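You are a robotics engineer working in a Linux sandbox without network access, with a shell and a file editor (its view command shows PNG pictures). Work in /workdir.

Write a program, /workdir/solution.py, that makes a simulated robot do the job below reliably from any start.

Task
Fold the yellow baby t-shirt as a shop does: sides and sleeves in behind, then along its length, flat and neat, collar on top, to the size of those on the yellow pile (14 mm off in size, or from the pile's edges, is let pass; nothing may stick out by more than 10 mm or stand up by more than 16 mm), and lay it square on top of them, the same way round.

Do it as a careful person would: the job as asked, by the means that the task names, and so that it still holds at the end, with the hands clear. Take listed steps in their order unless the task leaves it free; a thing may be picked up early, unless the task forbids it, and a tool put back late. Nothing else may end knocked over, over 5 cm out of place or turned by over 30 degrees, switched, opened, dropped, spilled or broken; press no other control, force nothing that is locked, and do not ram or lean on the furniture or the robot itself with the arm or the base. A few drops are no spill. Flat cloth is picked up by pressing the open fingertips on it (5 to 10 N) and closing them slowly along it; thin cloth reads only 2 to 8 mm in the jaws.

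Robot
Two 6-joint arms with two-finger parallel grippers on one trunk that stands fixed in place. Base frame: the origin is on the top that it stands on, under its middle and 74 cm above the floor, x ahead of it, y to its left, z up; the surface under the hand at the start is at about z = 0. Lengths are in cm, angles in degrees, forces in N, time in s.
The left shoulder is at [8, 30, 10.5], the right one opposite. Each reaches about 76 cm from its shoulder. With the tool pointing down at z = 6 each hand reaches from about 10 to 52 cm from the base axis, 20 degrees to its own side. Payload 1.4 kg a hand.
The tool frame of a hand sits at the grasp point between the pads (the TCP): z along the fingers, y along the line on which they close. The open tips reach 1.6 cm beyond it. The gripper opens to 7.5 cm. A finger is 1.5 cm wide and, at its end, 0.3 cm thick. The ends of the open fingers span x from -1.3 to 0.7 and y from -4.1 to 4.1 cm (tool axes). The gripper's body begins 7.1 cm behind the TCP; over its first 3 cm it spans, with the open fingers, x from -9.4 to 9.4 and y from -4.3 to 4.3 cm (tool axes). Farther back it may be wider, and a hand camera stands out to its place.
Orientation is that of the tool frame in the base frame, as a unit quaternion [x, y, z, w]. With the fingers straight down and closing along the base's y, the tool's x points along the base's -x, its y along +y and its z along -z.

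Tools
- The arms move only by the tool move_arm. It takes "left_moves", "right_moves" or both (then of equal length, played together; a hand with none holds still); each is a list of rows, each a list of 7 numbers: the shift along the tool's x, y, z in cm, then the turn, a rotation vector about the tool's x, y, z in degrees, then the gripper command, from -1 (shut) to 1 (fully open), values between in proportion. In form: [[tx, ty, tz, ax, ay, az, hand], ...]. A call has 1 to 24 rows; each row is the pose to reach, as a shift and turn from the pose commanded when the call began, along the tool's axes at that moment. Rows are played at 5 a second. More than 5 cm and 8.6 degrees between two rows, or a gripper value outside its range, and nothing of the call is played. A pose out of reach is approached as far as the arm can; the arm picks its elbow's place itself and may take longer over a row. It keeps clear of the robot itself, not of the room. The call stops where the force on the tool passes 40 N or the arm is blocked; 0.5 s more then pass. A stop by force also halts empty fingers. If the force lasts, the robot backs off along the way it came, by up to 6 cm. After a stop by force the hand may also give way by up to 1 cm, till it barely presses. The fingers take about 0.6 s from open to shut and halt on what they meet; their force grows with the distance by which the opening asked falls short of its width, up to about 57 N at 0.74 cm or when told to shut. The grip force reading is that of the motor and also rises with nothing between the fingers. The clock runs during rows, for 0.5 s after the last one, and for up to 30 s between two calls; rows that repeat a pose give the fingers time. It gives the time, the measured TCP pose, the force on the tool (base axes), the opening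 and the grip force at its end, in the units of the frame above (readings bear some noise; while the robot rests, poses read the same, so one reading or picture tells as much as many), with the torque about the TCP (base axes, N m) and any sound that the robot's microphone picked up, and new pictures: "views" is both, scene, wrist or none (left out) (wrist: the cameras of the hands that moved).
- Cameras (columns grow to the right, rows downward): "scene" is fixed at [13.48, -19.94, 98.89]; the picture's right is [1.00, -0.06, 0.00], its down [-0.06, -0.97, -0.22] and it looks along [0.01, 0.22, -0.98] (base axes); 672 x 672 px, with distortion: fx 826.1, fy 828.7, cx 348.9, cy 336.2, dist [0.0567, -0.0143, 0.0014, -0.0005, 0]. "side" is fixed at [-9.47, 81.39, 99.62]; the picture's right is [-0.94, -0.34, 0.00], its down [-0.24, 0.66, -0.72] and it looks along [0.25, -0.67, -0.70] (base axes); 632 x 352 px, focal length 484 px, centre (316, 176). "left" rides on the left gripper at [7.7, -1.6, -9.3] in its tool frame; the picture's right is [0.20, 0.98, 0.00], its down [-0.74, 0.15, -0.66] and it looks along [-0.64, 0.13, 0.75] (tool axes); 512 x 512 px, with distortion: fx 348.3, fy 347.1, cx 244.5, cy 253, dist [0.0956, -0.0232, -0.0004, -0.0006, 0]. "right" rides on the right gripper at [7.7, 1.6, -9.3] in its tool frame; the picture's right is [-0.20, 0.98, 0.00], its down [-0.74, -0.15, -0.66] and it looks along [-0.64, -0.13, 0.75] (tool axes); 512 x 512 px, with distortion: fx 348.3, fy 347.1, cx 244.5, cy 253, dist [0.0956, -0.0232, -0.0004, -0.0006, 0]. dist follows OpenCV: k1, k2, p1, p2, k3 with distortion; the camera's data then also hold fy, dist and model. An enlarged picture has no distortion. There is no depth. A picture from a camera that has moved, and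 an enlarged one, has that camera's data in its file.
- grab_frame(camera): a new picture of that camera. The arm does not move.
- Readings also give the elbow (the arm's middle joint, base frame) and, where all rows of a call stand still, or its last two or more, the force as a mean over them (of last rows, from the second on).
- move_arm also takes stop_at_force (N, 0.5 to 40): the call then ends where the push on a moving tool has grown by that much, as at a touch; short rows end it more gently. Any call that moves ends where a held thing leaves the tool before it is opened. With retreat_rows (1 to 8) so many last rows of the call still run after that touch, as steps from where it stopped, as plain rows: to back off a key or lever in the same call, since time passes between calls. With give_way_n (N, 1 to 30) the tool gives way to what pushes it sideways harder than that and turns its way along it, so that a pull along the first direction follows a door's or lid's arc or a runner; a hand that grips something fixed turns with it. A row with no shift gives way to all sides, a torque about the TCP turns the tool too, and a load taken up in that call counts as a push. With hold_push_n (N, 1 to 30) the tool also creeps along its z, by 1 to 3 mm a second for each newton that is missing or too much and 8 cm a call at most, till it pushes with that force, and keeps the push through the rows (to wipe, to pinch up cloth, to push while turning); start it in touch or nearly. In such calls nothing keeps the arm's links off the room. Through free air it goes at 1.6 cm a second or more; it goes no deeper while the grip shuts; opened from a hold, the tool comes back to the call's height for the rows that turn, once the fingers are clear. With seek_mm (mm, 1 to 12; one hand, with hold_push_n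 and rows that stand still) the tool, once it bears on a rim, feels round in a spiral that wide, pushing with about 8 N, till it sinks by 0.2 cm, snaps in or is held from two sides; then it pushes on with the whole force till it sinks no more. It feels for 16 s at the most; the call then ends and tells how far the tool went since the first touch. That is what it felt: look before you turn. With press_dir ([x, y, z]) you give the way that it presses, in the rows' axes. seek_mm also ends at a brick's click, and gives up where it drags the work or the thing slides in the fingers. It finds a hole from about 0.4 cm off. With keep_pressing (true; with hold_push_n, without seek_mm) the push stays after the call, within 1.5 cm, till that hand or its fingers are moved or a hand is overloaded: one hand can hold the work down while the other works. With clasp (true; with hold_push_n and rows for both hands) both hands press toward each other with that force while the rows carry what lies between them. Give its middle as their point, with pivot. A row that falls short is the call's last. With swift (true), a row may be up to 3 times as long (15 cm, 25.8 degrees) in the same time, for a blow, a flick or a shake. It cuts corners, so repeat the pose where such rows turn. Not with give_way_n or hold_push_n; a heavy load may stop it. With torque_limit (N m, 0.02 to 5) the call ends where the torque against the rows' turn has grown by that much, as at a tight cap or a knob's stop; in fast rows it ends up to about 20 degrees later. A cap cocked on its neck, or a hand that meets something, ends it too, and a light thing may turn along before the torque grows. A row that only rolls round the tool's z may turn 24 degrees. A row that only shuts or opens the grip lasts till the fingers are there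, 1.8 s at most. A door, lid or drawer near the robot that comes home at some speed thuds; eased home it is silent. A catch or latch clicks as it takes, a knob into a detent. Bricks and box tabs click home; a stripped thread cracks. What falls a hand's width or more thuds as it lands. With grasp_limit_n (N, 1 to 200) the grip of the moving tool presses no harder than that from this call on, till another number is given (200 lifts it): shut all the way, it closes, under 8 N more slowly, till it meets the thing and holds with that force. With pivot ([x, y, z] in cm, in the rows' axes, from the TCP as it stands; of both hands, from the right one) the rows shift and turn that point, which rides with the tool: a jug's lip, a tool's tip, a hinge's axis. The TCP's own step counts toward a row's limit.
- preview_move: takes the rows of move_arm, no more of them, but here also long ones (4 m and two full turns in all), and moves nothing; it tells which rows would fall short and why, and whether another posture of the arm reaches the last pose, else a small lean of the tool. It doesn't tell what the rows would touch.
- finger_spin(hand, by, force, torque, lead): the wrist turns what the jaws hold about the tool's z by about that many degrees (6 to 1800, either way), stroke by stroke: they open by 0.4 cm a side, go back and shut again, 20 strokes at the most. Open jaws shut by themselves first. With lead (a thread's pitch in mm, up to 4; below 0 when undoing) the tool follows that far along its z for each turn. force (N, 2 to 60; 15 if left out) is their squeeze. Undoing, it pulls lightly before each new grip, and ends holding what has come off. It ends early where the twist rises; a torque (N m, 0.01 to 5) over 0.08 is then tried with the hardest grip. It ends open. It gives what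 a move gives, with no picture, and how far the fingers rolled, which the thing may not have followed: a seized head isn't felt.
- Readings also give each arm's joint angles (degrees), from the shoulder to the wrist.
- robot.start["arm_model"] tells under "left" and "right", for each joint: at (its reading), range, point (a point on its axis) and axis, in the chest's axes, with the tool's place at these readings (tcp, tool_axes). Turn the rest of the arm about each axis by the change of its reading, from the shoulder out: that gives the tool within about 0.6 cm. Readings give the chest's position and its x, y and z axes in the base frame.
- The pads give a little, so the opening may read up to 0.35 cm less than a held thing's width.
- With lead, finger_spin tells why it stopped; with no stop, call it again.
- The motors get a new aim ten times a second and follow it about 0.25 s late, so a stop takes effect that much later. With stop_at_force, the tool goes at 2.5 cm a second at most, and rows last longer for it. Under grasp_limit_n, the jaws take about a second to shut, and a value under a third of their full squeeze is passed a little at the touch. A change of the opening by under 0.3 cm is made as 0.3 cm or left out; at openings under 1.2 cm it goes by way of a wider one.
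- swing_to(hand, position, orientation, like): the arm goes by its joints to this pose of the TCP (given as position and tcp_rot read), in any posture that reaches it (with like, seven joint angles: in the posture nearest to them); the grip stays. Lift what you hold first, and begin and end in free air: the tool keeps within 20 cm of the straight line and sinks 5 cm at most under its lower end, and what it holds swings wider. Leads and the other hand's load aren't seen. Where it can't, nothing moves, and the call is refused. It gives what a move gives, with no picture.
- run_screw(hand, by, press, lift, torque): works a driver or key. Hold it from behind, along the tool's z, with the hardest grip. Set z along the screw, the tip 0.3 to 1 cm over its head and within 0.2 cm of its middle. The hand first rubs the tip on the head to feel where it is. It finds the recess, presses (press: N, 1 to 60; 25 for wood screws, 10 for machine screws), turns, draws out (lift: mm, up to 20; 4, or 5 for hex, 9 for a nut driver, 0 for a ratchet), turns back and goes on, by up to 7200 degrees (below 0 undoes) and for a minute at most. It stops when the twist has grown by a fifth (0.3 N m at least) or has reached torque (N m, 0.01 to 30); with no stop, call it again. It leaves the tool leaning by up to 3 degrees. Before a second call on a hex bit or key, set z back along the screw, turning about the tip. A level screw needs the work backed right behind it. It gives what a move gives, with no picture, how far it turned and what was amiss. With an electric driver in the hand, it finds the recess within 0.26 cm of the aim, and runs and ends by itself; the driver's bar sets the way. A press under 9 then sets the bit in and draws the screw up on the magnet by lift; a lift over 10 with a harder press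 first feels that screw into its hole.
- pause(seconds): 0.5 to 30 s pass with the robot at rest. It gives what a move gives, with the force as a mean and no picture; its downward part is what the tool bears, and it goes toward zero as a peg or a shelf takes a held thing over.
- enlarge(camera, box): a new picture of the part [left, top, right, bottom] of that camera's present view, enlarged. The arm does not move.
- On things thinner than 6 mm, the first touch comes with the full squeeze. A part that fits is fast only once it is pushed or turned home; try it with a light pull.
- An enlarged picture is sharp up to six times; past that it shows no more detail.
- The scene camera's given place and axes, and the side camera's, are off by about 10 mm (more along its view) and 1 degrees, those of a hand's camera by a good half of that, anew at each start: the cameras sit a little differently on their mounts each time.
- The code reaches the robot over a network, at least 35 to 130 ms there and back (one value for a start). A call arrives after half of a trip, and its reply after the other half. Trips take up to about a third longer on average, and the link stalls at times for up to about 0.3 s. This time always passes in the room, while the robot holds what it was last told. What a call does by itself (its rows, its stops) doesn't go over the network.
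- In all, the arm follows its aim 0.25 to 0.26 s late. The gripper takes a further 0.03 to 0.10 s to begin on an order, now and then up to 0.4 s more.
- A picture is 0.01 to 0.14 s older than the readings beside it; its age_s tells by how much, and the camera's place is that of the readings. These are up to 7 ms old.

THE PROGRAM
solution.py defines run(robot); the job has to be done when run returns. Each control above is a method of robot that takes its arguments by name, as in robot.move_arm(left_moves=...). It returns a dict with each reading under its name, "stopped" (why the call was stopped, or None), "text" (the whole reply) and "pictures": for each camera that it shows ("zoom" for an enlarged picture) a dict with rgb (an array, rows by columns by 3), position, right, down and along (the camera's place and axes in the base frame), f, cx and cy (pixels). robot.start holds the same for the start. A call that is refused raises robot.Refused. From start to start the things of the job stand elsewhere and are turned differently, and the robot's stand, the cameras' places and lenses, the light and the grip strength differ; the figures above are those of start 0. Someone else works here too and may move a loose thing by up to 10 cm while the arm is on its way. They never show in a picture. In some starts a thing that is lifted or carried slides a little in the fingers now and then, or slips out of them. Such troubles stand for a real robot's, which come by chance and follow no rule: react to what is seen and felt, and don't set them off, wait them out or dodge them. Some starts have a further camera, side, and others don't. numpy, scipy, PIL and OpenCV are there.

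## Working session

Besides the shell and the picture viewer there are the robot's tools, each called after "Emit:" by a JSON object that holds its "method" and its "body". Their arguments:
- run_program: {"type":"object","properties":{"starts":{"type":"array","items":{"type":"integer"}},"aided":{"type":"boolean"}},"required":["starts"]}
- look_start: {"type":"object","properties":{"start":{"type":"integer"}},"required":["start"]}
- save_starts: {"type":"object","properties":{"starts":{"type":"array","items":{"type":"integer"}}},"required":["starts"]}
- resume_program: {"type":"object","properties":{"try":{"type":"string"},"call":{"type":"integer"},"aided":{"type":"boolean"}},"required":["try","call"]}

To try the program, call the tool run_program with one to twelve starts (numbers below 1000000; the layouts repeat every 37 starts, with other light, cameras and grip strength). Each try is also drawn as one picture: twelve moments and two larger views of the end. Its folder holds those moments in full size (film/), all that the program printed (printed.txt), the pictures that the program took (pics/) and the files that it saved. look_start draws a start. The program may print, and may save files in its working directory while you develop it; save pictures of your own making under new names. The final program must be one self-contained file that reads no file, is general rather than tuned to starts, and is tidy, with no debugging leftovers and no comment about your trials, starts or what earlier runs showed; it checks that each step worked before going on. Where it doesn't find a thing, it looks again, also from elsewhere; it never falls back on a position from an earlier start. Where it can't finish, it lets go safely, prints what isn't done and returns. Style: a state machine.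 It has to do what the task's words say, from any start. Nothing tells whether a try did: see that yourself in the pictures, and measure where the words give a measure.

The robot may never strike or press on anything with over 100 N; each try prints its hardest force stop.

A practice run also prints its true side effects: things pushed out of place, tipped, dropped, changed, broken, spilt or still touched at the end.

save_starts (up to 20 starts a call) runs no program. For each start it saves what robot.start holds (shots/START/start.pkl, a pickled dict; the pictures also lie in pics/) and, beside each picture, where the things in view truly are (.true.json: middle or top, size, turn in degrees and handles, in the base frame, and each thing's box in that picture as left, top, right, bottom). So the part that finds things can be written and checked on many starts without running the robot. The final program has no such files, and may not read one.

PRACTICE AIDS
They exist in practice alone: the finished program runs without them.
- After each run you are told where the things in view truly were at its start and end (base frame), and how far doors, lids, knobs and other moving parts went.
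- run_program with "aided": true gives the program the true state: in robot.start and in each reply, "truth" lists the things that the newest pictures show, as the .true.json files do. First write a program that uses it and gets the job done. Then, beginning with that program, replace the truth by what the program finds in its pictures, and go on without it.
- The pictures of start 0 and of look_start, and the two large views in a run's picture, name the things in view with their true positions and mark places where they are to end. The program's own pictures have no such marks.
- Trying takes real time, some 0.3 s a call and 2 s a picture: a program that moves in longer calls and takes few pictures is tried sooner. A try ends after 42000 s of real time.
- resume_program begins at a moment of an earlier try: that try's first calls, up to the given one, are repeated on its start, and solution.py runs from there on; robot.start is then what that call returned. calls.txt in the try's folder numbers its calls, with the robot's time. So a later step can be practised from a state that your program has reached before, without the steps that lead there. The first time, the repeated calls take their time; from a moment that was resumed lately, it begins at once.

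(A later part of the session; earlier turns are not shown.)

```bash
cd /workdir && cat src/vision.py
```

```text
from motion import *

# ---------------------------------------------------------------- pictures

UNSEEN, TABLE, CLOTH, OTHER_THING, GREY = range(5)
FINGER_POINT = np.array([.6, .15, 1.6])
SIGHTED_POINT = np.array([-.18, 0, -.12])
USUAL_ERRORS = np.array([.7, .7, .7, 3.5, 1.3, 1.3, .15, .15, .15])
CLOTH_HEIGHT = .4


def colour_labels(rgb):
    """Sort pixels by their hue, with the wood of the table as the colour reference."""
    smooth = cv2.GaussianBlur(rgb.astype(np.float32), (0, 0), 1)
    red, green, blue = np.log(smooth + 4).transpose(2, 0, 1)
    cold, warm = green - red, green - blue
    dim = smooth.max(2) < .42 * np.percentile(smooth.max(2), 75)
    off_wood = cold + .45 * warm + .075
    wood = ~dim & (cold < -.1) & (warm > .1) & (warm < .55) & (np.abs(off_wood) < .13)
    wood_warm = .3
    if wood.mean() > .05:
        off_wood, wood_warm = off_wood - np.median(off_wood[wood]), np.median(warm[wood])
    labels = np.full(cold.shape, OTHER_THING, np.uint8)
    labels[(warm > .05) & (off_wood > -.08) & ((off_wood < .065) | (cold < -.14))] = TABLE
    labels[(np.hypot(cold, warm) < .13) | dim] = GREY
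    labels[(warm > .37 + wood_warm / 2) & (off_wood > .1) & (cold < -.06) & (smooth.max(2) > 30)] = CLOTH
    return labels


class View:
    """A picture with its camera."""

    def __init__(self, picture):
        self.rgb, self.position = picture["rgb"], np.array(picture["position"], float)
        self.axes = np.array([picture["right"], picture["down"], picture["along"]], float)
        self.lens = np.array([[picture["f"], 0, picture["cx"]], [0, picture.get("fy", picture["f"]), picture["cy"]],
                              [0, 0, 1]], float)
        self.dist = np.array(picture.get("dist", np.zeros(5)), float)
        self.labels = colour_labels(self.rgb)

    def moved(self, change, pivot=None):
        """The view with its camera shifted (cm) and turned (degrees) about a point."""
        other, turn = copy.copy(self), Rotation.from_rotvec(change[3:], degrees=True)
        pivot = self.position if pivot is None else pivot
        other.position, other.axes = pivot + turn.apply(self.position - pivot) + change[:3], turn.apply(self.axes)
        return other

    def blank(self, frame, half, height):
        """Leave out what a box standing on the table covers in the picture."""
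        steps = np.linspace(-1, 1, 9)
        across, along, up = (a.ravel() for a in np.meshgrid(steps * half[0], steps * half[1], (0, height)))
        points = np.c_[frame.point(across, along), up]
        points = points[(points - self.position) @ self.axes[2] > 2]
        if len(points):
            hull = cv2.convexHull(np.clip(self.pixels(points), -2000, 2000).astype(np.int32))
            cv2.fillConvexPoly(self.labels, hull, GREY)
        return self

    def blank_balls(self, centres, radii):
        for centre, radius in zip(centres, radii):
            depth = (centre - self.position) @ self.axes[2]
            if depth > radius:
                cv2.circle(self.labels, np.clip(self.pixels(centre), -5000, 5000).astype(int).tolist(),
                           int(self.lens[0, 0] * radius / depth), GREY, -1)

    def sees(self, points):
        pixels = self.pixels(points)
        return np.all((pixels > 0) & (pixels < self.rgb.shape[1::-1]))

    def pixels(self, points):
        local = (points - self.position) @ self.axes.T
        flat = local[..., :2] / np.maximum(local[..., 2:], 1e-3)
        square = np.minimum((flat ** 2).sum(-1, keepdims=True), 2)
        flat = flat * (1 + self.dist[0] * square + self.dist[1] * square ** 2)
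        return flat * np.diag(self.lens)[:2] + self.lens[:2, 2]

    def rays(self, pixels):
        flat = cv2.undistortPoints(np.array(pixels, float).reshape(-1, 1, 2), self.lens, self.dist)[:, 0]
        return np.c_[flat, np.ones(len(flat))]

    def ground(self, rays, height):
        """Where rays meet a level plane."""
        rays = rays @ self.axes
        return self.position[:2] + rays[:, :2] * (height - self.position[2]) / np.minimum(rays[:, 2:], -.05)


def footprint():
    """Points and outward normals on the outlines of the robot's pole foot and arm plates."""
    marks = [(*at(5.2 * way - [.1, 0], .6), *way) for way in heading(np.arange(-110, 111, 10))]
    for sign in (1, -1):
        for end in (9.96, -9.96):
            marks += [(6 + x, sign * 30 + end, .2, 0, np.sign(end)) for x in np.linspace(-2.5, 2.5, 9)]
            marks += [(6 + 3.4 * x, sign * 30 + share * end, .2, x, 0)
                      for x in (1, -1) for share in np.linspace(.55, .9, 6)]
    marks = np.array(marks)
    return marks[:, :3], np.c_[marks[:, 3:], np.zeros(len(marks))]


class Calibration:
    """The scene camera's true place, told by where the robot's own feet show in its picture."""

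    def __init__(self, picture):
        given = View(picture)
        grey = ndimage.binary_closing(given.labels == GREY, iterations=4, border_value=1)
        self.gap = np.where(grey, .5 - ndimage.distance_transform_edt(grey), ndimage.distance_transform_edt(~grey) - .5)
        marks, normals = footprint()
        shifts = np.stack(np.meshgrid(*[np.arange(-6, 6.1, .3)] * 2, [0]), -1).reshape(-1, 1, 3)

        def on_edge(view, points):
            return (self.gaps(view, points + .8 * normals) > 0) & (self.gaps(view, points - .8 * normals) < 0)

        self.change = np.r_[shifts[np.argmax(on_edge(given, marks - shifts).sum(1)), 0], 0, 0, 0]
        for _ in range(3):
            shown = marks[on_edge(given.moved(self.change), marks)]
            self.change = optimize.least_squares(lambda change: np.r_[
                np.arcsinh(self.gaps(given.moved(change), shown)) / 2, change / [1.2, 1.2, 3, 1.2, 1.2, 1.2]],
                self.change).x

    def gaps(self, view, points):
        """Pixels from the edge of something grey, below zero on it."""
        pixels = np.moveaxis(view.pixels(points)[..., ::-1], -1, 0)
        return ndimage.map_coordinates(self.gap, pixels, order=1)

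    def view(self, picture):
        return View(picture).moved(self.change)


def sighted_tip(view, empty, tip, fingers):
    """The point of the shut fingers in a scene picture: the foremost pixels that are darker than without the hand."""
    expected = view.pixels(tip)
    way = unit(expected - view.pixels(tip - fingers))
    now, before = (cv2.GaussianBlur(v.rgb[..., 0].astype(np.float32), (0, 0), .6) for v in (view, empty))
    dark = np.argwhere(ndimage.binary_opening(now < .55 * before))[:, ::-1]
    dark = dark[np.linalg.norm(dark - expected, axis=1) < 50]
    if len(dark) < 50:
        return None
    behind = (dark @ way).max() - dark @ way
    point = dark[behind < 1].mean(0)
    middle = dark[(behind < 5) & (np.linalg.norm(dark - point, axis=1) < 16)].mean(0)
    return middle + way * ((point - middle) @ way)


def arm_errors(model, view, joints, pixels):
    """The errors of an arm that best explain where its fingertips were sighted, and how many sightings agree."""
    def misses(errors):
        tips, rotations = model.with_errors(errors).forward(joints)
        return (view.pixels(tips + rotations.apply(SIGHTED_POINT)) - pixels) / 2

    errors = optimize.least_squares(lambda e: np.r_[np.arcsinh(misses(e).ravel()), e / USUAL_ERRORS], np.zeros(9)).x
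    return errors, np.sum(np.linalg.norm(misses(errors), axis=1) < 3)


def fingertip_pixel(view, expected):
    """The point of the dark finger that reaches up into a wrist picture near the expected pixel."""
    left, top = np.maximum(np.round(expected).astype(int) - [45, 45], 0)
    patch = cv2.GaussianBlur(view.rgb[top:top + 130, left:left + 90].max(2), (0, 0), 1)
    dark = patch < (np.percentile(patch[:40], 30) + np.percentile(patch[90:], 15)) / 2
    parts = ndimage.label(dark)[0]
    rows, columns = np.nonzero(parts == np.argmax(np.bincount(parts[-1], minlength=2)[1:]) + 1)
    if len(rows) < 400 or rows.min() < 3:
        return None
    return np.array([left + columns[rows <= rows.min() + 2].mean(), top + rows.min()])


def mount_error(view, position, rotation, opening):
    """How far a wrist camera sits from its given place, in its own axes, told by the fingertips."""
    tips = position + rotation.apply((FINGER_POINT + [0, opening / 2, 0]) * [[1, 1, 1], [1, -1, 1]])
    seen = [fingertip_pixel(view, pixel) for pixel in view.pixels(tips)] if view.sees(tips) else [None]
    if any(pixel is None for pixel in seen):
        return None
    fit = optimize.least_squares(lambda shift: np.r_[
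        (view.pixels(tips - shift @ view.axes) - seen).ravel() / 2, shift / .6], np.zeros(3))
    return fit.x if fit.cost < 15 else None


# ---------------------------------------------------------------- the table from above

CELL = .2
GRID = np.stack(np.meshgrid(np.arange(-8, 64, CELL), np.arange(-68, 68, CELL), indexing="ij"), -1)


def cells(points):
    return np.moveaxis((np.asarray(points)[..., :2] - GRID[0, 0]) / CELL, -1, 0)


def look_up(grid, points, order=0):
    return ndimage.map_coordinates(grid, cells(points), order=order, mode="nearest")


def disc(radius):
    return cv2.getStructuringElement(cv2.MORPH_ELLIPSE, (2 * round(radius / CELL) + 1,) * 2)


def grown(mask, radius):
    return cv2.dilate(mask.astype(np.uint8), disc(radius)) > 0


def shrunk(mask, radius):
    return ~grown(~mask, radius)


class Map:
    """Labels and colours on a level plane; each view fills in what is still hidden."""

    def __init__(self, views, height=CLOTH_HEIGHT):
        self.height, self.labels = height, np.full(GRID.shape[:2], UNSEEN, np.uint8)
        self.rgb, self.view = np.zeros((*GRID.shape[:2], 3), np.uint8), views[0]
        for view in views:
            self.add(view)

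    def add(self, view):
        points = np.dstack([GRID, np.full(GRID.shape[:2], self.height)])
        pixels = view.pixels(points).astype(np.float32)
        labels = cv2.remap(view.labels, pixels, None, cv2.INTER_NEAREST)
        labels[np.linalg.norm(GRID - view.position[:2], axis=-1) > 2.2 * (view.position[2] - self.height)] = UNSEEN
        hidden = grown(shrunk(np.isin(self.labels, (UNSEEN, GREY)), 2.5), 3)
        fill = (self.labels == UNSEEN) | (hidden & ~np.isin(labels, (UNSEEN, GREY)))
        self.labels[fill] = labels[fill]
        self.rgb[fill] = cv2.remap(view.rgb, pixels, None, cv2.INTER_LINEAR)[fill]

    def far_edge(self):
        """How far ahead the table is seen to end; endless where the picture ends first."""
        middle = self.labels[:, np.abs(GRID[0, :, 1]) < 20]
        seen, top = (middle != UNSEEN).mean(1), np.isin(middle, (TABLE, CLOTH)).mean(1)
        beyond = (GRID[:, 0, 0] > 35) & (seen > .2) & (top < .3 * seen)
        return GRID[np.argmax(beyond), 0, 0] if beyond.any() else np.inf

    def shapes(self):
        """The pieces of yellow cloth, largest first; a print on them counts as cloth."""
        cloth = grown(shrunk(self.labels == CLOTH, .2), .2)
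        plain = grown(shrunk((self.labels == TABLE) & ~grown(cloth, .2), .4), .6)
        if not cloth.any():
            return []
        plain |= self.rgb.max(2) < .6 * np.median(self.rgb.max(2)[cloth])
        parts, count = ndimage.label(~plain & ~cloth)
        small = np.bincount(parts.ravel()) * CELL ** 2 < 70
        prints = small[parts] & shrunk(grown(cloth, 4), 4)
        parts, count = ndimage.label(ndimage.binary_fill_holes(cloth | grown(shrunk(prints, .2), .4) & ~plain))
        areas = np.bincount(parts.ravel()) * CELL ** 2
        return [Shape(parts == i, self) for i in np.argsort(-areas[1:]) + 1 if areas[i] > 60]


class Shape:
    """One piece of cloth on a map."""

    def __init__(self, mask, table):
        self.mask, self.map = mask, table
        self.area, self.centre = mask.sum() * CELL ** 2, GRID[mask].mean(0)
        self.gap = cv2.GaussianBlur(CELL * np.where(mask, .5 - ndimage.distance_transform_edt(mask),
                                                    ndimage.distance_transform_edt(~mask) - .5), (0, 0), 1)
        contour = max(cv2.findContours(mask.astype(np.uint8), cv2.RETR_EXTERNAL, cv2.CHAIN_APPROX_NONE)[0], key=len)
        ring = ndimage.gaussian_filter1d(GRID[contour[:, 0, 1], contour[:, 0, 0]], 1.5, axis=0, mode="wrap")
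        along = np.r_[0, np.cumsum(np.linalg.norm(np.diff(ring, axis=0), axis=1))]
        ring = np.array([np.interp(np.arange(0, along[-1], .25), along, column) for column in ring.T]).T
        tangent = bearing(np.roll(ring, -2, 0) - np.roll(ring, 2, 0))
        self.outward = heading(tangent - 90)
        self.outline = ring + CELL / 2 * self.outward
        self.hidden = grown(shrunk(np.isin(table.labels, (UNSEEN, GREY)) & ~mask, .6), 1.2)
        self.seen = ~look_up(self.hidden, self.outline)

    def gaps(self, points):
        """Distance outside the outline; below zero inside."""
        return look_up(self.gap, points, 1)

    def farthest(self, direction):
        return self.outline[np.argmax(self.outline @ direction)]

    def edge(self, start, direction):
        """Where a line from inside leaves the cloth."""
        line = start + np.arange(0, 30, .05)[:, None] * direction
        inside = np.flatnonzero(self.gaps(line) < 0)
        return line[inside[-1] if len(inside) else 0]

    def reach(self, frame, sign, low, high):
        """How far out the cloth goes to one side of a frame, between two places along it."""
        across, along = frame.local(self.outline).T
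        return (sign * across[(along > low) & (along < high)]).max(initial=0)

    def box(self, angle, spread):
        """The middle and the half sizes of the tightest box round the cloth, turned up to spread from an angle."""
        frames = [Frame(self.centre, angle + turn) for turn in np.arange(-spread, spread + .1, .5)]
        low, high = np.percentile([frame.local(self.outline) for frame in frames], (2, 98), axis=1)
        best = np.argmin((np.maximum(high - low - 2 * PILE_HALF + 2.5, 0) ** 2).sum(1))
        outline = frames[best].local(self.outline)
        return frames[best].shifted(*(outline.min(0) + outline.max(0)) / 2), np.ptp(outline, axis=0) / 2

    def top(self):
        """The top of a stack, without the sides that the camera sees below it."""
        eye = self.map.view.position
        foot = GRID + (eye[:2] - GRID) * (self.map.height - 1) / (eye[2] - 1)
        mask = self.mask & look_up(self.mask | self.hidden, foot)
        return Shape(mask, self.map) if mask.sum() > .3 * self.mask.sum() else self

    def print_frame(self):
        """Where the print shows, and which way is up by it: the duck sits above blue waves."""
        red, green, blue = np.log(self.map.rgb + 4.).transpose(2, 0, 1)
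        spots = shrunk(self.mask, .4) & (green > np.median(green[self.mask]) - .5)
        pale = spots & (green - blue < .45 * np.median((green - blue)[self.mask]))
        white = shrunk(pale & (green > np.median(green[self.mask]) + .08), .2)
        waves = pale & (green < np.median(green[self.mask]) + .05) & (red - green < .04) & ~grown(white, .6)
        if white.sum() * CELL ** 2 < .5:
            return None
        centre = GRID[white].mean(0)
        below = GRID[waves].mean(0) if waves.sum() * CELL ** 2 > .3 else self.centre
        return Frame(centre, bearing(centre - below))

    def straight_run(self, start, step, longest=10):
        """How far the outline goes on straight from one of its points."""
        points = np.take(self.outline, start + step * np.arange(2, 4 * longest + 1), axis=0, mode="wrap")
        for count in range(4, len(points)):
            if np.abs((points[:count] - points[0]) @ heading(bearing(points[count] - points[0]) + 90)).max() > .5:
                break
        return (count + 2) / 4

    def cuffs(self):
        """Corners with a stitch line along a short end and a long straight side: (score, corner, end, side)."""
        ring, shade = self.outline, np.log(self.map.rgb[..., :2].sum(2) + 10.)
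        bend = wrap(bearing(np.roll(ring, -6, 0) - ring) - bearing(ring - np.roll(ring, 6, 0)))
        found = []
        for i in np.flatnonzero((bend == ndimage.maximum_filter1d(bend, 11, mode="wrap")) & (bend > 40) & self.seen):
            for step in (1, -1):
                end, side = (unit(ring[(i + far) % len(ring)] - ring[(i + near) % len(ring)])
                             for near, far in ((2 * step, 9 * step), (-2 * step, -14 * step)))
                inward = heading(bearing(end) + 90 * step)
                depths, runs = np.meshgrid(np.arange(.5, 2.6, .1), np.arange(.4, 2.2, .2))
                valley = 0
                for skew in (-.25, 0, .25):
                    spots = (ring[(i + 2 * step) % len(ring)] + runs[..., None] * end
                             + (depths + skew * (runs - 1.3))[..., None] * inward)
                    profile = look_up(shade, spots, 1)
                    dips = np.minimum(profile[:, :-8], profile[:, 8:]) - profile[:, 4:-4]
                    valley = max(valley, np.percentile(dips, 25, axis=0).max())
                score = ((.2 + min(valley / .06, 1)) * (min(self.straight_run(i, -step), 8) / 8) ** 2
                         * (1 if self.straight_run(i, step) < 9 else .3) * (1 if abs(end @ side) < .6 else .3))
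                found.append((score, ring[i], end, side))
        return found

    def both_cuffs(self, frame):
        """The likeliest cuff far out on each side of a frame, its left one first."""
        found, pair = self.cuffs(), []
        if not found:
            raise Trouble("the shirt shows no corner")
        for sign in (1, -1):
            widest = (sign * frame.local(self.outline)[:, 0]).max()
            pair.append(max(found, key=lambda c: (c[0] + .1) * np.exp((sign * frame.local(c[1])[0] - widest) / 4)))
        return pair

    def other_cuff_line(self, tried):
        """The direction between the likeliest two cuffs that do not lie along a direction tried before."""
        pairs = [((a[0] + .1) * (b[0] + .1) * np.exp(min(distance(a[1], b[1]), 38) / 8), bearing(a[1] - b[1]))
                 for a, b in itertools.combinations(self.cuffs(), 2)]
        return max((p for p in pairs if abs(wrap(p[1] - tried, 180)) > 20), default=(0, tried + 90))[1]


# ---------------------------------------------------------------- fitting outlines

class Pattern:
    """A symmetric outline, from named edges of its left half that run from the hem to the collar."""

    def __init__(self, *edges):
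        points, normals, names = [], [], []
        for name, start, end in edges:
            count = max(2, round(distance(start, end) / .8))
            points += list(np.linspace(start, end, 2 * count + 1)[1::2])
            normals += [heading(bearing(np.subtract(end, start)) - 90)] * count
            names += [name] * count
        self.points, self.normals = (np.vstack([half, np.multiply(half, [-1, 1])]) for half in (points, normals))
        self.names = np.array(names * 2)

    def misses(self, shape, frame):
        """How far each point of the pattern lies outside the cloth."""
        return shape.gaps(frame.point(*self.points.T))

    def fit(self, shape, angles=np.arange(0, 360, 10), trusted=None, side=0, stretch=0):
        """The frame in which the pattern, or its trusted edges, best matches the cloth; it may stretch by a share."""
        use = np.isin(self.names, trusted or self.names) & (side * self.points[:, 0] >= -5)
        points, normals = self.points[use], self.normals[use]
        shifts = np.stack(np.meshgrid(*[np.arange(-12, 12.1, 1.2)] * 2), -1).reshape(-1, 1, 2)
        trials = []
        for angle in angles:
            frame = Frame(shape.centre, angle)
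            frame = Frame(frame.point(*-self.points.mean(0)), angle)
            outer, inner = (frame.point(*(points + depth * normals)[::2].T) + shifts for depth in (1, -1))
            miss = np.abs(look_up(shape.gap, outer) - 1) + np.abs(look_up(shape.gap, inner) + 1)
            cost = np.where(look_up(shape.hidden, outer), 2, np.minimum(miss, 4)).mean(1)
            trials.append((cost.min(), *(frame.origin + shifts[np.argmin(cost), 0]), angle, 0, 0))

        def misses(pose):
            spots = Frame(pose[:2], pose[2]).point(*(points * (1 + stretch * np.tanh(pose[3:]))).T)
            return np.r_[np.where(look_up(shape.hidden, spots), .6, shape.gaps(spots)),
                         (pose - guess) / [30, 30, 30, 2, 2]]

        fits = []
        for _, *guess in sorted(trials)[:3]:
            pose = np.array(guess)
            for scale in (1, .4):
                fit = optimize.least_squares(misses, pose, loss="cauchy", f_scale=scale, x_scale=[1, 1, 4, 1, 1])
                pose = fit.x
            fits.append((fit.cost, *pose))
        x, y, angle = min(fits)[1:4]
        return Frame((x, y), angle)

    def share(self, shape, frame, names=None, side=0, within=1.3):
        """The share of the visible points of some edges that lie on the outline."""
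        use = np.isin(self.names, names or self.names) & (side * self.points[:, 0] >= 0)
        use &= ~look_up(shape.hidden, frame.point(*self.points.T))
        return np.mean(np.abs(self.misses(shape, frame)[use]) < within) if use.any() else 0


def register(view, tip, shape, reach, search):
    """Lay a wrist view over a shape: the corrected view, its shift at the fingertips, and how well it fits."""
    height = shape.map.height
    cloth = ndimage.binary_fill_holes(cv2.morphologyEx((view.labels == CLOTH).astype(np.uint8), cv2.MORPH_OPEN,
                                                       np.ones((5, 5), np.uint8)))
    bare = cv2.erode(((view.labels != GREY) & ~cloth).astype(np.uint8), np.ones((7, 7), np.uint8)) > 0
    edge = cloth & ~ndimage.binary_erosion(cloth, border_value=1) & ndimage.binary_dilation(bare, iterations=7)
    lattice = np.zeros_like(cloth)
    lattice[4::9, 4::9] = True

    def rays_of(mask, every=1):
        pixels = np.argwhere(mask)[::every, ::-1]
        rays = view.rays(pixels) if len(pixels) else np.zeros((0, 3))
        return rays[np.linalg.norm(view.ground(rays, height) - tip[:2], axis=1) < reach]

    edges, inside, outside = rays_of(edge, 3), rays_of(cloth & lattice), rays_of(bare & lattice)
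    if len(edges) < 20:
        return view, np.zeros(2), 0
    shifts = np.stack(np.meshgrid(*[np.arange(-search, search + .1, .5)] * 2), -1).reshape(-1, 1, 2)
    cost = .01 * (shifts[:, 0] ** 2).sum(1) / search
    for rays, low, high, sign in ((edges, -1.5, 1.5, 1), (inside, 0, 1.5, 1), (outside, -1.5, 0, 1)):
        if len(rays):
            spots = view.ground(rays, height) + shifts
            miss = np.abs(np.clip(look_up(shape.gap, spots), low, high))
            cost = cost + np.where(look_up(shape.hidden, spots), .4 * (low < 0 < high), miss).mean(1)
    change = np.r_[shifts[np.argmin(cost), 0], 0, 0, 0, 0]
    guess, spread = change.copy(), np.array([1, 1, .4, 3, 3, 3])
    edges = edges[~look_up(shape.hidden, view.moved(change, tip).ground(edges, height))]
    if len(edges) < 20:
        return view, np.zeros(2), 0
    weights = np.sqrt(40 / len(edges))

    def misses(change):
        return shape.gaps(view.moved(change, tip).ground(edges, height))

    for scale in (.8, .3):
        change = optimize.least_squares(lambda c: np.r_[
            weights * np.sign(misses(c)) * np.sqrt(np.log1p((misses(c) / scale) ** 2)), (c - guess) / spread],
            change, x_scale=spread).x
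    return view.moved(change, tip), change[:2], np.mean(np.abs(misses(change)) < .4)
```

```bash
cd /workdir && cat dev/j.py dev/k.py dev/ed.py dev/sum.py dev/last.py dev/grid.py dev/after.py dev/fake.py tmp/ld.py
```

```text
"""dev harness round src/job.py"""
import sys,os,time,pickle,traceback; sys.path[:0]=['/workdir/src','/workdir/dev']
from job import *
import job,hands,vision
from h import variant,startno,Proxy,A
class DJ(Job):
    def __init__(s,robot,state=None):
        s.f=open('log.txt','w',buffering=1); s.t0=time.time(); s.n=0; s.keep=[]
        if not state: Job.__init__(s,Proxy(robot)); return
        s.robot=Proxy(robot); d=pickle.load(open(state if state[0]=='/' else '/workdir/runs/'+state+'.pkl','rb')); s.robot.calls=d.pop('calls'); s.robot.truth=d.pop('truth'); s.astray=set(); s.__dict__.update(d)
        for k,v in dict(cuff_line=None,fold_order=HANDS,sides_folded=0,strokes=0,just_spread=False,pile_moved=False,stacked=False,visits=Counter(),troubles=Counter(),top=None).items(): s.__dict__.setdefault(k,v)
        if 'farthest' not in d: s.farthest=FARTHEST_X+10*(s.home is not None and s.home.up[0]<0)
        if 'model' not in d:
            st=pickle.load(open(f'/workdir/shots/{startno()}/start.pkl','rb')); s.model={h:Arm(st['arm_model'][h],A(st['chest position'])) for h in HANDS}; s.arm=dict(s.model); s.pile_view=None; s.toward_robot=s.home.up[0]<0
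    def log(s,*a): print(*a,file=s.f)
    def save(s,name):
        d={k:v for k,v in s.__dict__.items() if k not in('f','robot','t0','keep','watch')}; d['reading']={k:v for k,v in s.reading.items() if k!='pictures'}
        pickle.dump(dict(d,calls=s.robot.calls,truth=s.robot.truth),open(name+'.pkl','wb'))
    def plan(s,paths):
        t=time.process_time(); p=super().plan(paths); s.last=p; return p
    def play(s,plan,*a,**k):
        if plan.done==0: s.log(f'  plan cost={plan.cost:.0f} clash={plan.clash:.1f}')
        super().play(plan,*a,**k)
    def send(s,nodes,**k):
        try: super().send(nodes,**k)
        finally:
            s.log(f"  #{s.robot.calls} t={s.reading['time_s']:.0f} w={time.time()-s.t0:.0f}",*[f"|{h[0]} {s.tip(h).round(1)} d={(s.tip(h)-s.aim[h][:3]).round(1)} {s.aim[h][3:].round()} o={s.opening(h)} f={s.reading[h+'_force'][2]}" for h in nodes])
    def rejoined(s,nodes): s.log('DETOUR',[l[:150] for l in s.reading['text'].split('\n') if 'reach' in l]); return super().rejoined(nodes)
    def pinch(s,grips):
        c=s.robot.calls
        try: super().pinch(grips)
        finally: s.log('PINCH calls',s.robot.calls-c,*[(h[0],s.opening(h)) for h in grips])
    def offset(s,h,shape):
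        o=super().offset(h,shape); s.log('OFFSET',h,o.round(2)); return o*getattr(s,'trust',1)
    def things(s): t=s.robot.truth; return [] if not t else t['things'] if isinstance(t,dict) else t
    top=None
    def find_pile(s):
        super().find_pile(); P=[x for x in s.things() if x['name'].startswith('folded')]; s.top=next((Frame(x['centre'][:2],x['yaw']+90) for x in P if x['centre'][2]>4),None); s.log('PILE',s.pile.origin.round(1),round(s.pile.angle%360),*[(x['centre'],x['yaw']+90) for x in P if x['centre'][2]>4])
    def find_shirt(s,*a,**k):
        sh=super().find_shirt(*a,**k); s.n+=1; v=sh.map.view; c=s.place.point(0,17) if s.place else sh.centre; s.picture(f'p{s.n:02d}',v,Frame(*((c,0) if sh.area>400 or s.shape is None or sh.map.height<1 else (sh.centre,0))),26 if sh.map.height<1 else 15,sh.map.height,sh)
        x=[x for x in s.things() if x['name'].startswith('yellow baby')]; s.log('SHIRT',s.n,round(sh.area),*[f"top={t['top_z']} z={t['centre'][2]} open={t['lies_open']}" for t in x]); return sh
    def picture(s,name,v,F,half,z,sh=None,n=420):
        U,L=np.meshgrid(np.linspace(half,-half,n),np.linspace(half,-half,n),indexing='ij'); im=cv2.remap(v.rgb,v.pixels(np.dstack([F.point(L,U),np.full(U.shape,z)])).astype(np.float32),None,cv2.INTER_CUBIC)
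        if sh is not None:
            for l in ((half-F.local(sh.outline[::4]))*n/2/half).astype(int): cv2.circle(im,tuple(int(x) for x in l),0,(255,0,0),-1)
        cv2.imwrite(name+'.jpg',im[...,::-1])
    def report(s,name):
        s.park(); s.n+=1; s.picture(f'p{s.n:02d}',s.scene(),Frame(s.pile.origin,0),15,7.6)
        T=s.things(); x=[x for x in T if x['name'].startswith('yellow baby')]; P=[p for p in T if p['name'].startswith('folded') and p['centre'][2]>4]
        F=Frame(P[0]['centre'][:2],P[0]['yaw']+90) if P else s.top or s.pile
        if x: s.log('NOTE',name,'top',x[0]['top_z'],'mid',F.local(x[0]['centre'][:2]).round(1),'neck',F.local(x[0]['neck'][:2]).round(1),'c',*[str(F.local(c[:2]).round(1).tolist()).replace(' ','') for c in x[0]['corners']],'P' if P else 'p',F.local(s.pile.origin).round(1),round(wrap(s.pile.angle-F.angle)))
    def finish(s): s.loaded and s.report('end'); return super().finish()
    def smooth(s): s.report('laid'); return super().smooth()
    def square_up(s): s.report('square'); return super().square_up()
    def overlook(s,p):
        v=super().overlook(p); s.n+=1; cv2.imwrite(f'p{s.n:02d}.jpg',v.rgb[...,::-1]); s.log('OVER',np.round(p),v.position.round(1)); return v
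    def recal(s): s.park(); s.calibration=Calibration(s.robot.grab_frame(camera='scene')['pictures']['scene'])
    def side(s,name,c,half=25):
        try: v=View(s.robot.grab_frame(camera='side')['pictures']['side'])
        except Exception: return
        m=v.pixels(A(c,float)); r=min(170,half*v.lens[0,0]/distance(c,v.position)); m=np.clip(m,r,A(v.rgb.shape[1::-1])-r)
        cv2.imwrite(name+'.jpg',cv2.resize(s.robot.enlarge(camera='side',box=[int(x) for x in(*(m-r),*(m+r))])['pictures']['zoom']['rgb'],(500,500))[...,::-1])
    def drive(s,first='learn_arms',until=None,limit=30):
        state=getattr(s,first)
        for k in range(limit):
            name=s.name=state.__name__; s.log('STATE',name,'call',s.robot.calls); s.save(f'{name}_{s.robot.calls}')
            if name==until or (until and name in until.split()) or sum(s.troubles.values())>4: break
            state=s.step(state)
            if state is None: break
    watch={}; name=""
    def snap(s,hands,half=16):
        c=np.mean([s.tip(h) for h in hands],0); s.n+=1
        if len(hands)==1:
            h=next(iter(hands)); cv2.imwrite(f'p{s.n:02d}.jpg',s.robot.grab_frame(camera=h)['pictures'][h]['rgb'][...,::-1]); s.n+=1
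        s.side(f'p{s.n:02d}',[c[0],c[1],max(c[2]-6,2)],half)
    def let_go(s,plan,opening=2):
        W=s.watch.get(s.name,())
        for i in W:
            if 0<=i<len(plan.marks)-3: s.play(plan,i); s.snap(plan.nodes)
        s.play(plan,-3)
        if -3 in W: s.snap(plan.nodes)
        s.shift({h:(0,0,0) for h in plan.nodes},opening=opening)
        if -2 in W: s.snap(plan.nodes)
        s.play(plan)
        if -1 in W: s.snap(plan.nodes)
    def rest(s):
        try: s.go({h:[Stop((40,30*SIDE[h],16),90,HOLD,(0,0))] for h in HANDS})
        except Trouble: pass
"""flip study"""
from j import *
class Done(Exception): pass
class K(DJ):
    def snap(s,hands,half=14):
        c=np.mean([s.tip(h) for h in hands],0)
        s.n+=1; s.picture(f'p{s.n:02d}',s.scene(),Frame(c[:2],0),13,c[2])
        if s.stop_at is not None and s.last.done>=s.last.marks[s.stop_at]: raise Done
    stop_at=None
    def wr(s,hands=HANDS):
        for h in hands:
            v=View(s.robot.grab_frame(camera=h)['pictures'][h]); m=np.clip(v.pixels(s.tip(h)).astype(int),150,362)
            s.n+=1; cv2.imwrite(f'p{s.n:02d}.jpg',v.rgb[m[1]-150:m[1]+150,m[0]-150:m[0]+150,::-1])
def sub(f,old,new):
    s=open(f).read(); assert old in s,(f,old[:50]); open(f,'w').write(s.replace(old,new))
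def between(f,a,b,new):
    s=open(f).read(); i=s.index(a); j=s.index(b,i) if b else len(s); open(f,'w').write(s[:i]+new+s[j:])
M,V,H,J=('/workdir/src/'+n+'.py' for n in('motion','vision','hands','job')); D='/workdir/dev/j.py'
import sys,glob,re
for r in sorted(glob.glob(f'/workdir/runs/{sys.argv[1]}*'),key=lambda r:(int(r.split("start")[-1].split("_")[0]),r)):
    o=[]
    for l in open(r+'/log.txt'):
        w=l.split()
        if l.startswith('STATE'): o.append(f'>{w[1][:7]}@{w[3]}')
        elif l.startswith('DETOUR'): m=re.search(r'(left|right) hand.*\(row \d+: ([^;]*)',l); o.append('D:'+(m.group(1)[0]+m.group(2)[-12:] if m else ''))
        elif l.startswith('PINCH') and w[2]!='1': o.append('P'+w[2])
        elif l.startswith('OFFSET') and '-o' in sys.argv: o.append(re.sub(r'\s+',',',l[12:].strip()))
        elif l.startswith('TROUBLE'): o.append('!'+l[8:50].strip())
        elif l.startswith('NOTE'): o.append(l[5:].strip())
        elif re.match(r'\w*Error',l): o.append(l[:100].strip())
    print(r.split('start')[-1],*[x for i,x in enumerate(o) if i==0 or x!=o[i-1]])
import sys,glob,os,cv2,numpy as np
# last.py RUN N : the last N looks of each start
T=[]; n=int(sys.argv[2]); s=int(os.environ.get('S',230))
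for r in sorted(glob.glob(f'/workdir/runs/{sys.argv[1]}*'),key=lambda r:(int(r.split("start")[-1].split("_")[0]),r)):
    F=sorted(glob.glob(r+'/'+os.environ.get('G','p*')+'.jpg'))[-n:]
    for f in F: im=cv2.resize(cv2.imread(f),(s,s),interpolation=cv2.INTER_AREA); cv2.putText(im,r.split("start")[-1]+os.path.basename(f)[:-4],(3,16),0,.55,(0,0,255),2); T.append(im)
    T+=[np.zeros((s,s,3),np.uint8)]*((n-len(F))*(len(glob.glob(f"/workdir/runs/{sys.argv[1]}*"))>1))
c=min(len(T),int(os.environ.get('C',6))); T+=[0*T[0]]*(-len(T)%c)
cv2.imwrite('/workdir/tmp/a.jpg',np.vstack([np.hstack(T[i:i+c]) for i in range(0,len(T),c)]),[1,92])
import sys,glob,os,cv2,numpy as np
# grid.py RUN start:first-last ... : chosen looks
T=[]; s=int(os.environ.get('S',250))
for a in sys.argv[2:]:
    k,r=a.split(':'); 
    for part in r.split(','):
        lo,hi=(part.split('-')+[part])[:2] if '-' in part else (part,part)
        for i in range(int(lo),int(hi)+1):
            f=f'/workdir/runs/{sys.argv[1]}_start{k}/p{i:02d}.jpg'
            im=cv2.resize(cv2.imread(f),(s,s),interpolation=cv2.INTER_AREA) if os.path.exists(f) else np.zeros((s,s,3),np.uint8)
            cv2.putText(im,f'{k}p{i}',(3,16),0,.55,(0,0,255),2); T.append(im)
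c=min(len(T),int(os.environ.get('C',6))); T+=[0*T[0]]*(-len(T)%c)
cv2.imwrite('/workdir/tmp/a.jpg',np.vstack([np.hstack(T[i:i+c]) for i in range(0,len(T),c)]),[1,92])
import sys,glob,os,cv2,numpy as np
# after.py RUN state [before] : the look after each run of a state
T=[]; s=int(os.environ.get('S',230))
for r in sorted(glob.glob(f'/workdir/runs/{sys.argv[1]}*'),key=lambda r:(int(r.split("start")[-1].split("_")[0]),r)):
    want=False; last=None
    for l in open(r+'/log.txt'):
        w=l.split()
        if l.startswith('STATE') and w[1]==sys.argv[2]: want=w[3]
        if l.startswith('SHIRT'):
            if want:
                for n in ([last] if len(sys.argv)>3 else [])+[int(w[1])]:
                    im=cv2.resize(cv2.imread(f'{r}/p{n:02d}.jpg'),(s,s),interpolation=cv2.INTER_AREA); cv2.putText(im,f'{r.split("start")[-1]}p{n}@{want}',(3,16),0,.5,(0,0,255),2); T.append(im)
            want=False; last=int(w[1])
c=min(len(T),int(os.environ.get('C',6))); T+=[0*T[0]]*(-len(T)%c)
cv2.imwrite('/workdir/tmp/a.jpg',np.vstack([np.hstack(T[i:i+c]) for i in range(0,len(T),c)]),[1,92])
"""dry run on a saved start: the robot does what it is told, the scene picture never changes"""
from j import *
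class Fake:
    Refused=ValueError
    def __init__(s,k): s.start=pickle.load(open(f'/workdir/shots/{k}/start.pkl','rb')); s.r=dict(s.start,stopped=None,text='')
    def grab_frame(s,camera): return dict(pictures=s.start['pictures'])
    def move_arm(s,**k):
        s.r=dict(s.r)
        for h in HANDS:
            if h+'_moves' in k:
                m=A(k[h+'_moves']); d=np.diff(np.vstack([np.zeros(7),m]),axis=0); assert np.linalg.norm(d[:,:3],axis=1).max()<5,'long row'
                R=Rotation.from_quat(s.r[h+'_tcp_rot']); s.r[h+'_position']=s.r[h+'_position']+R.apply(m[-1,:3]); s.r[h+'_tcp_rot']=(R*Rotation.from_rotvec(m[-1,3:6],degrees=True)).as_quat(); s.r[h+'_opening']=max(.3,(m[-1,6]+1)*3.75)
        return s.r
import sys; sys.path.insert(0,'/workdir/dev')
from fake import *
class Halt(Exception): pass
def load(name):
    k=int(name.split('start')[1].split('/')[0].split('_')[0]); r=Fake(k); b=DJ(r,name); r.r=dict(b.reading,stopped=None,text=''); return b
def nodes(p,every=1):
    for h,n in p.nodes.items(): print(h,f'cost {p.cost:.0f} clash {p.clash:.1f}',*[str(x.round().astype(int).tolist()).replace(' ','') for x in n[::every]])
```

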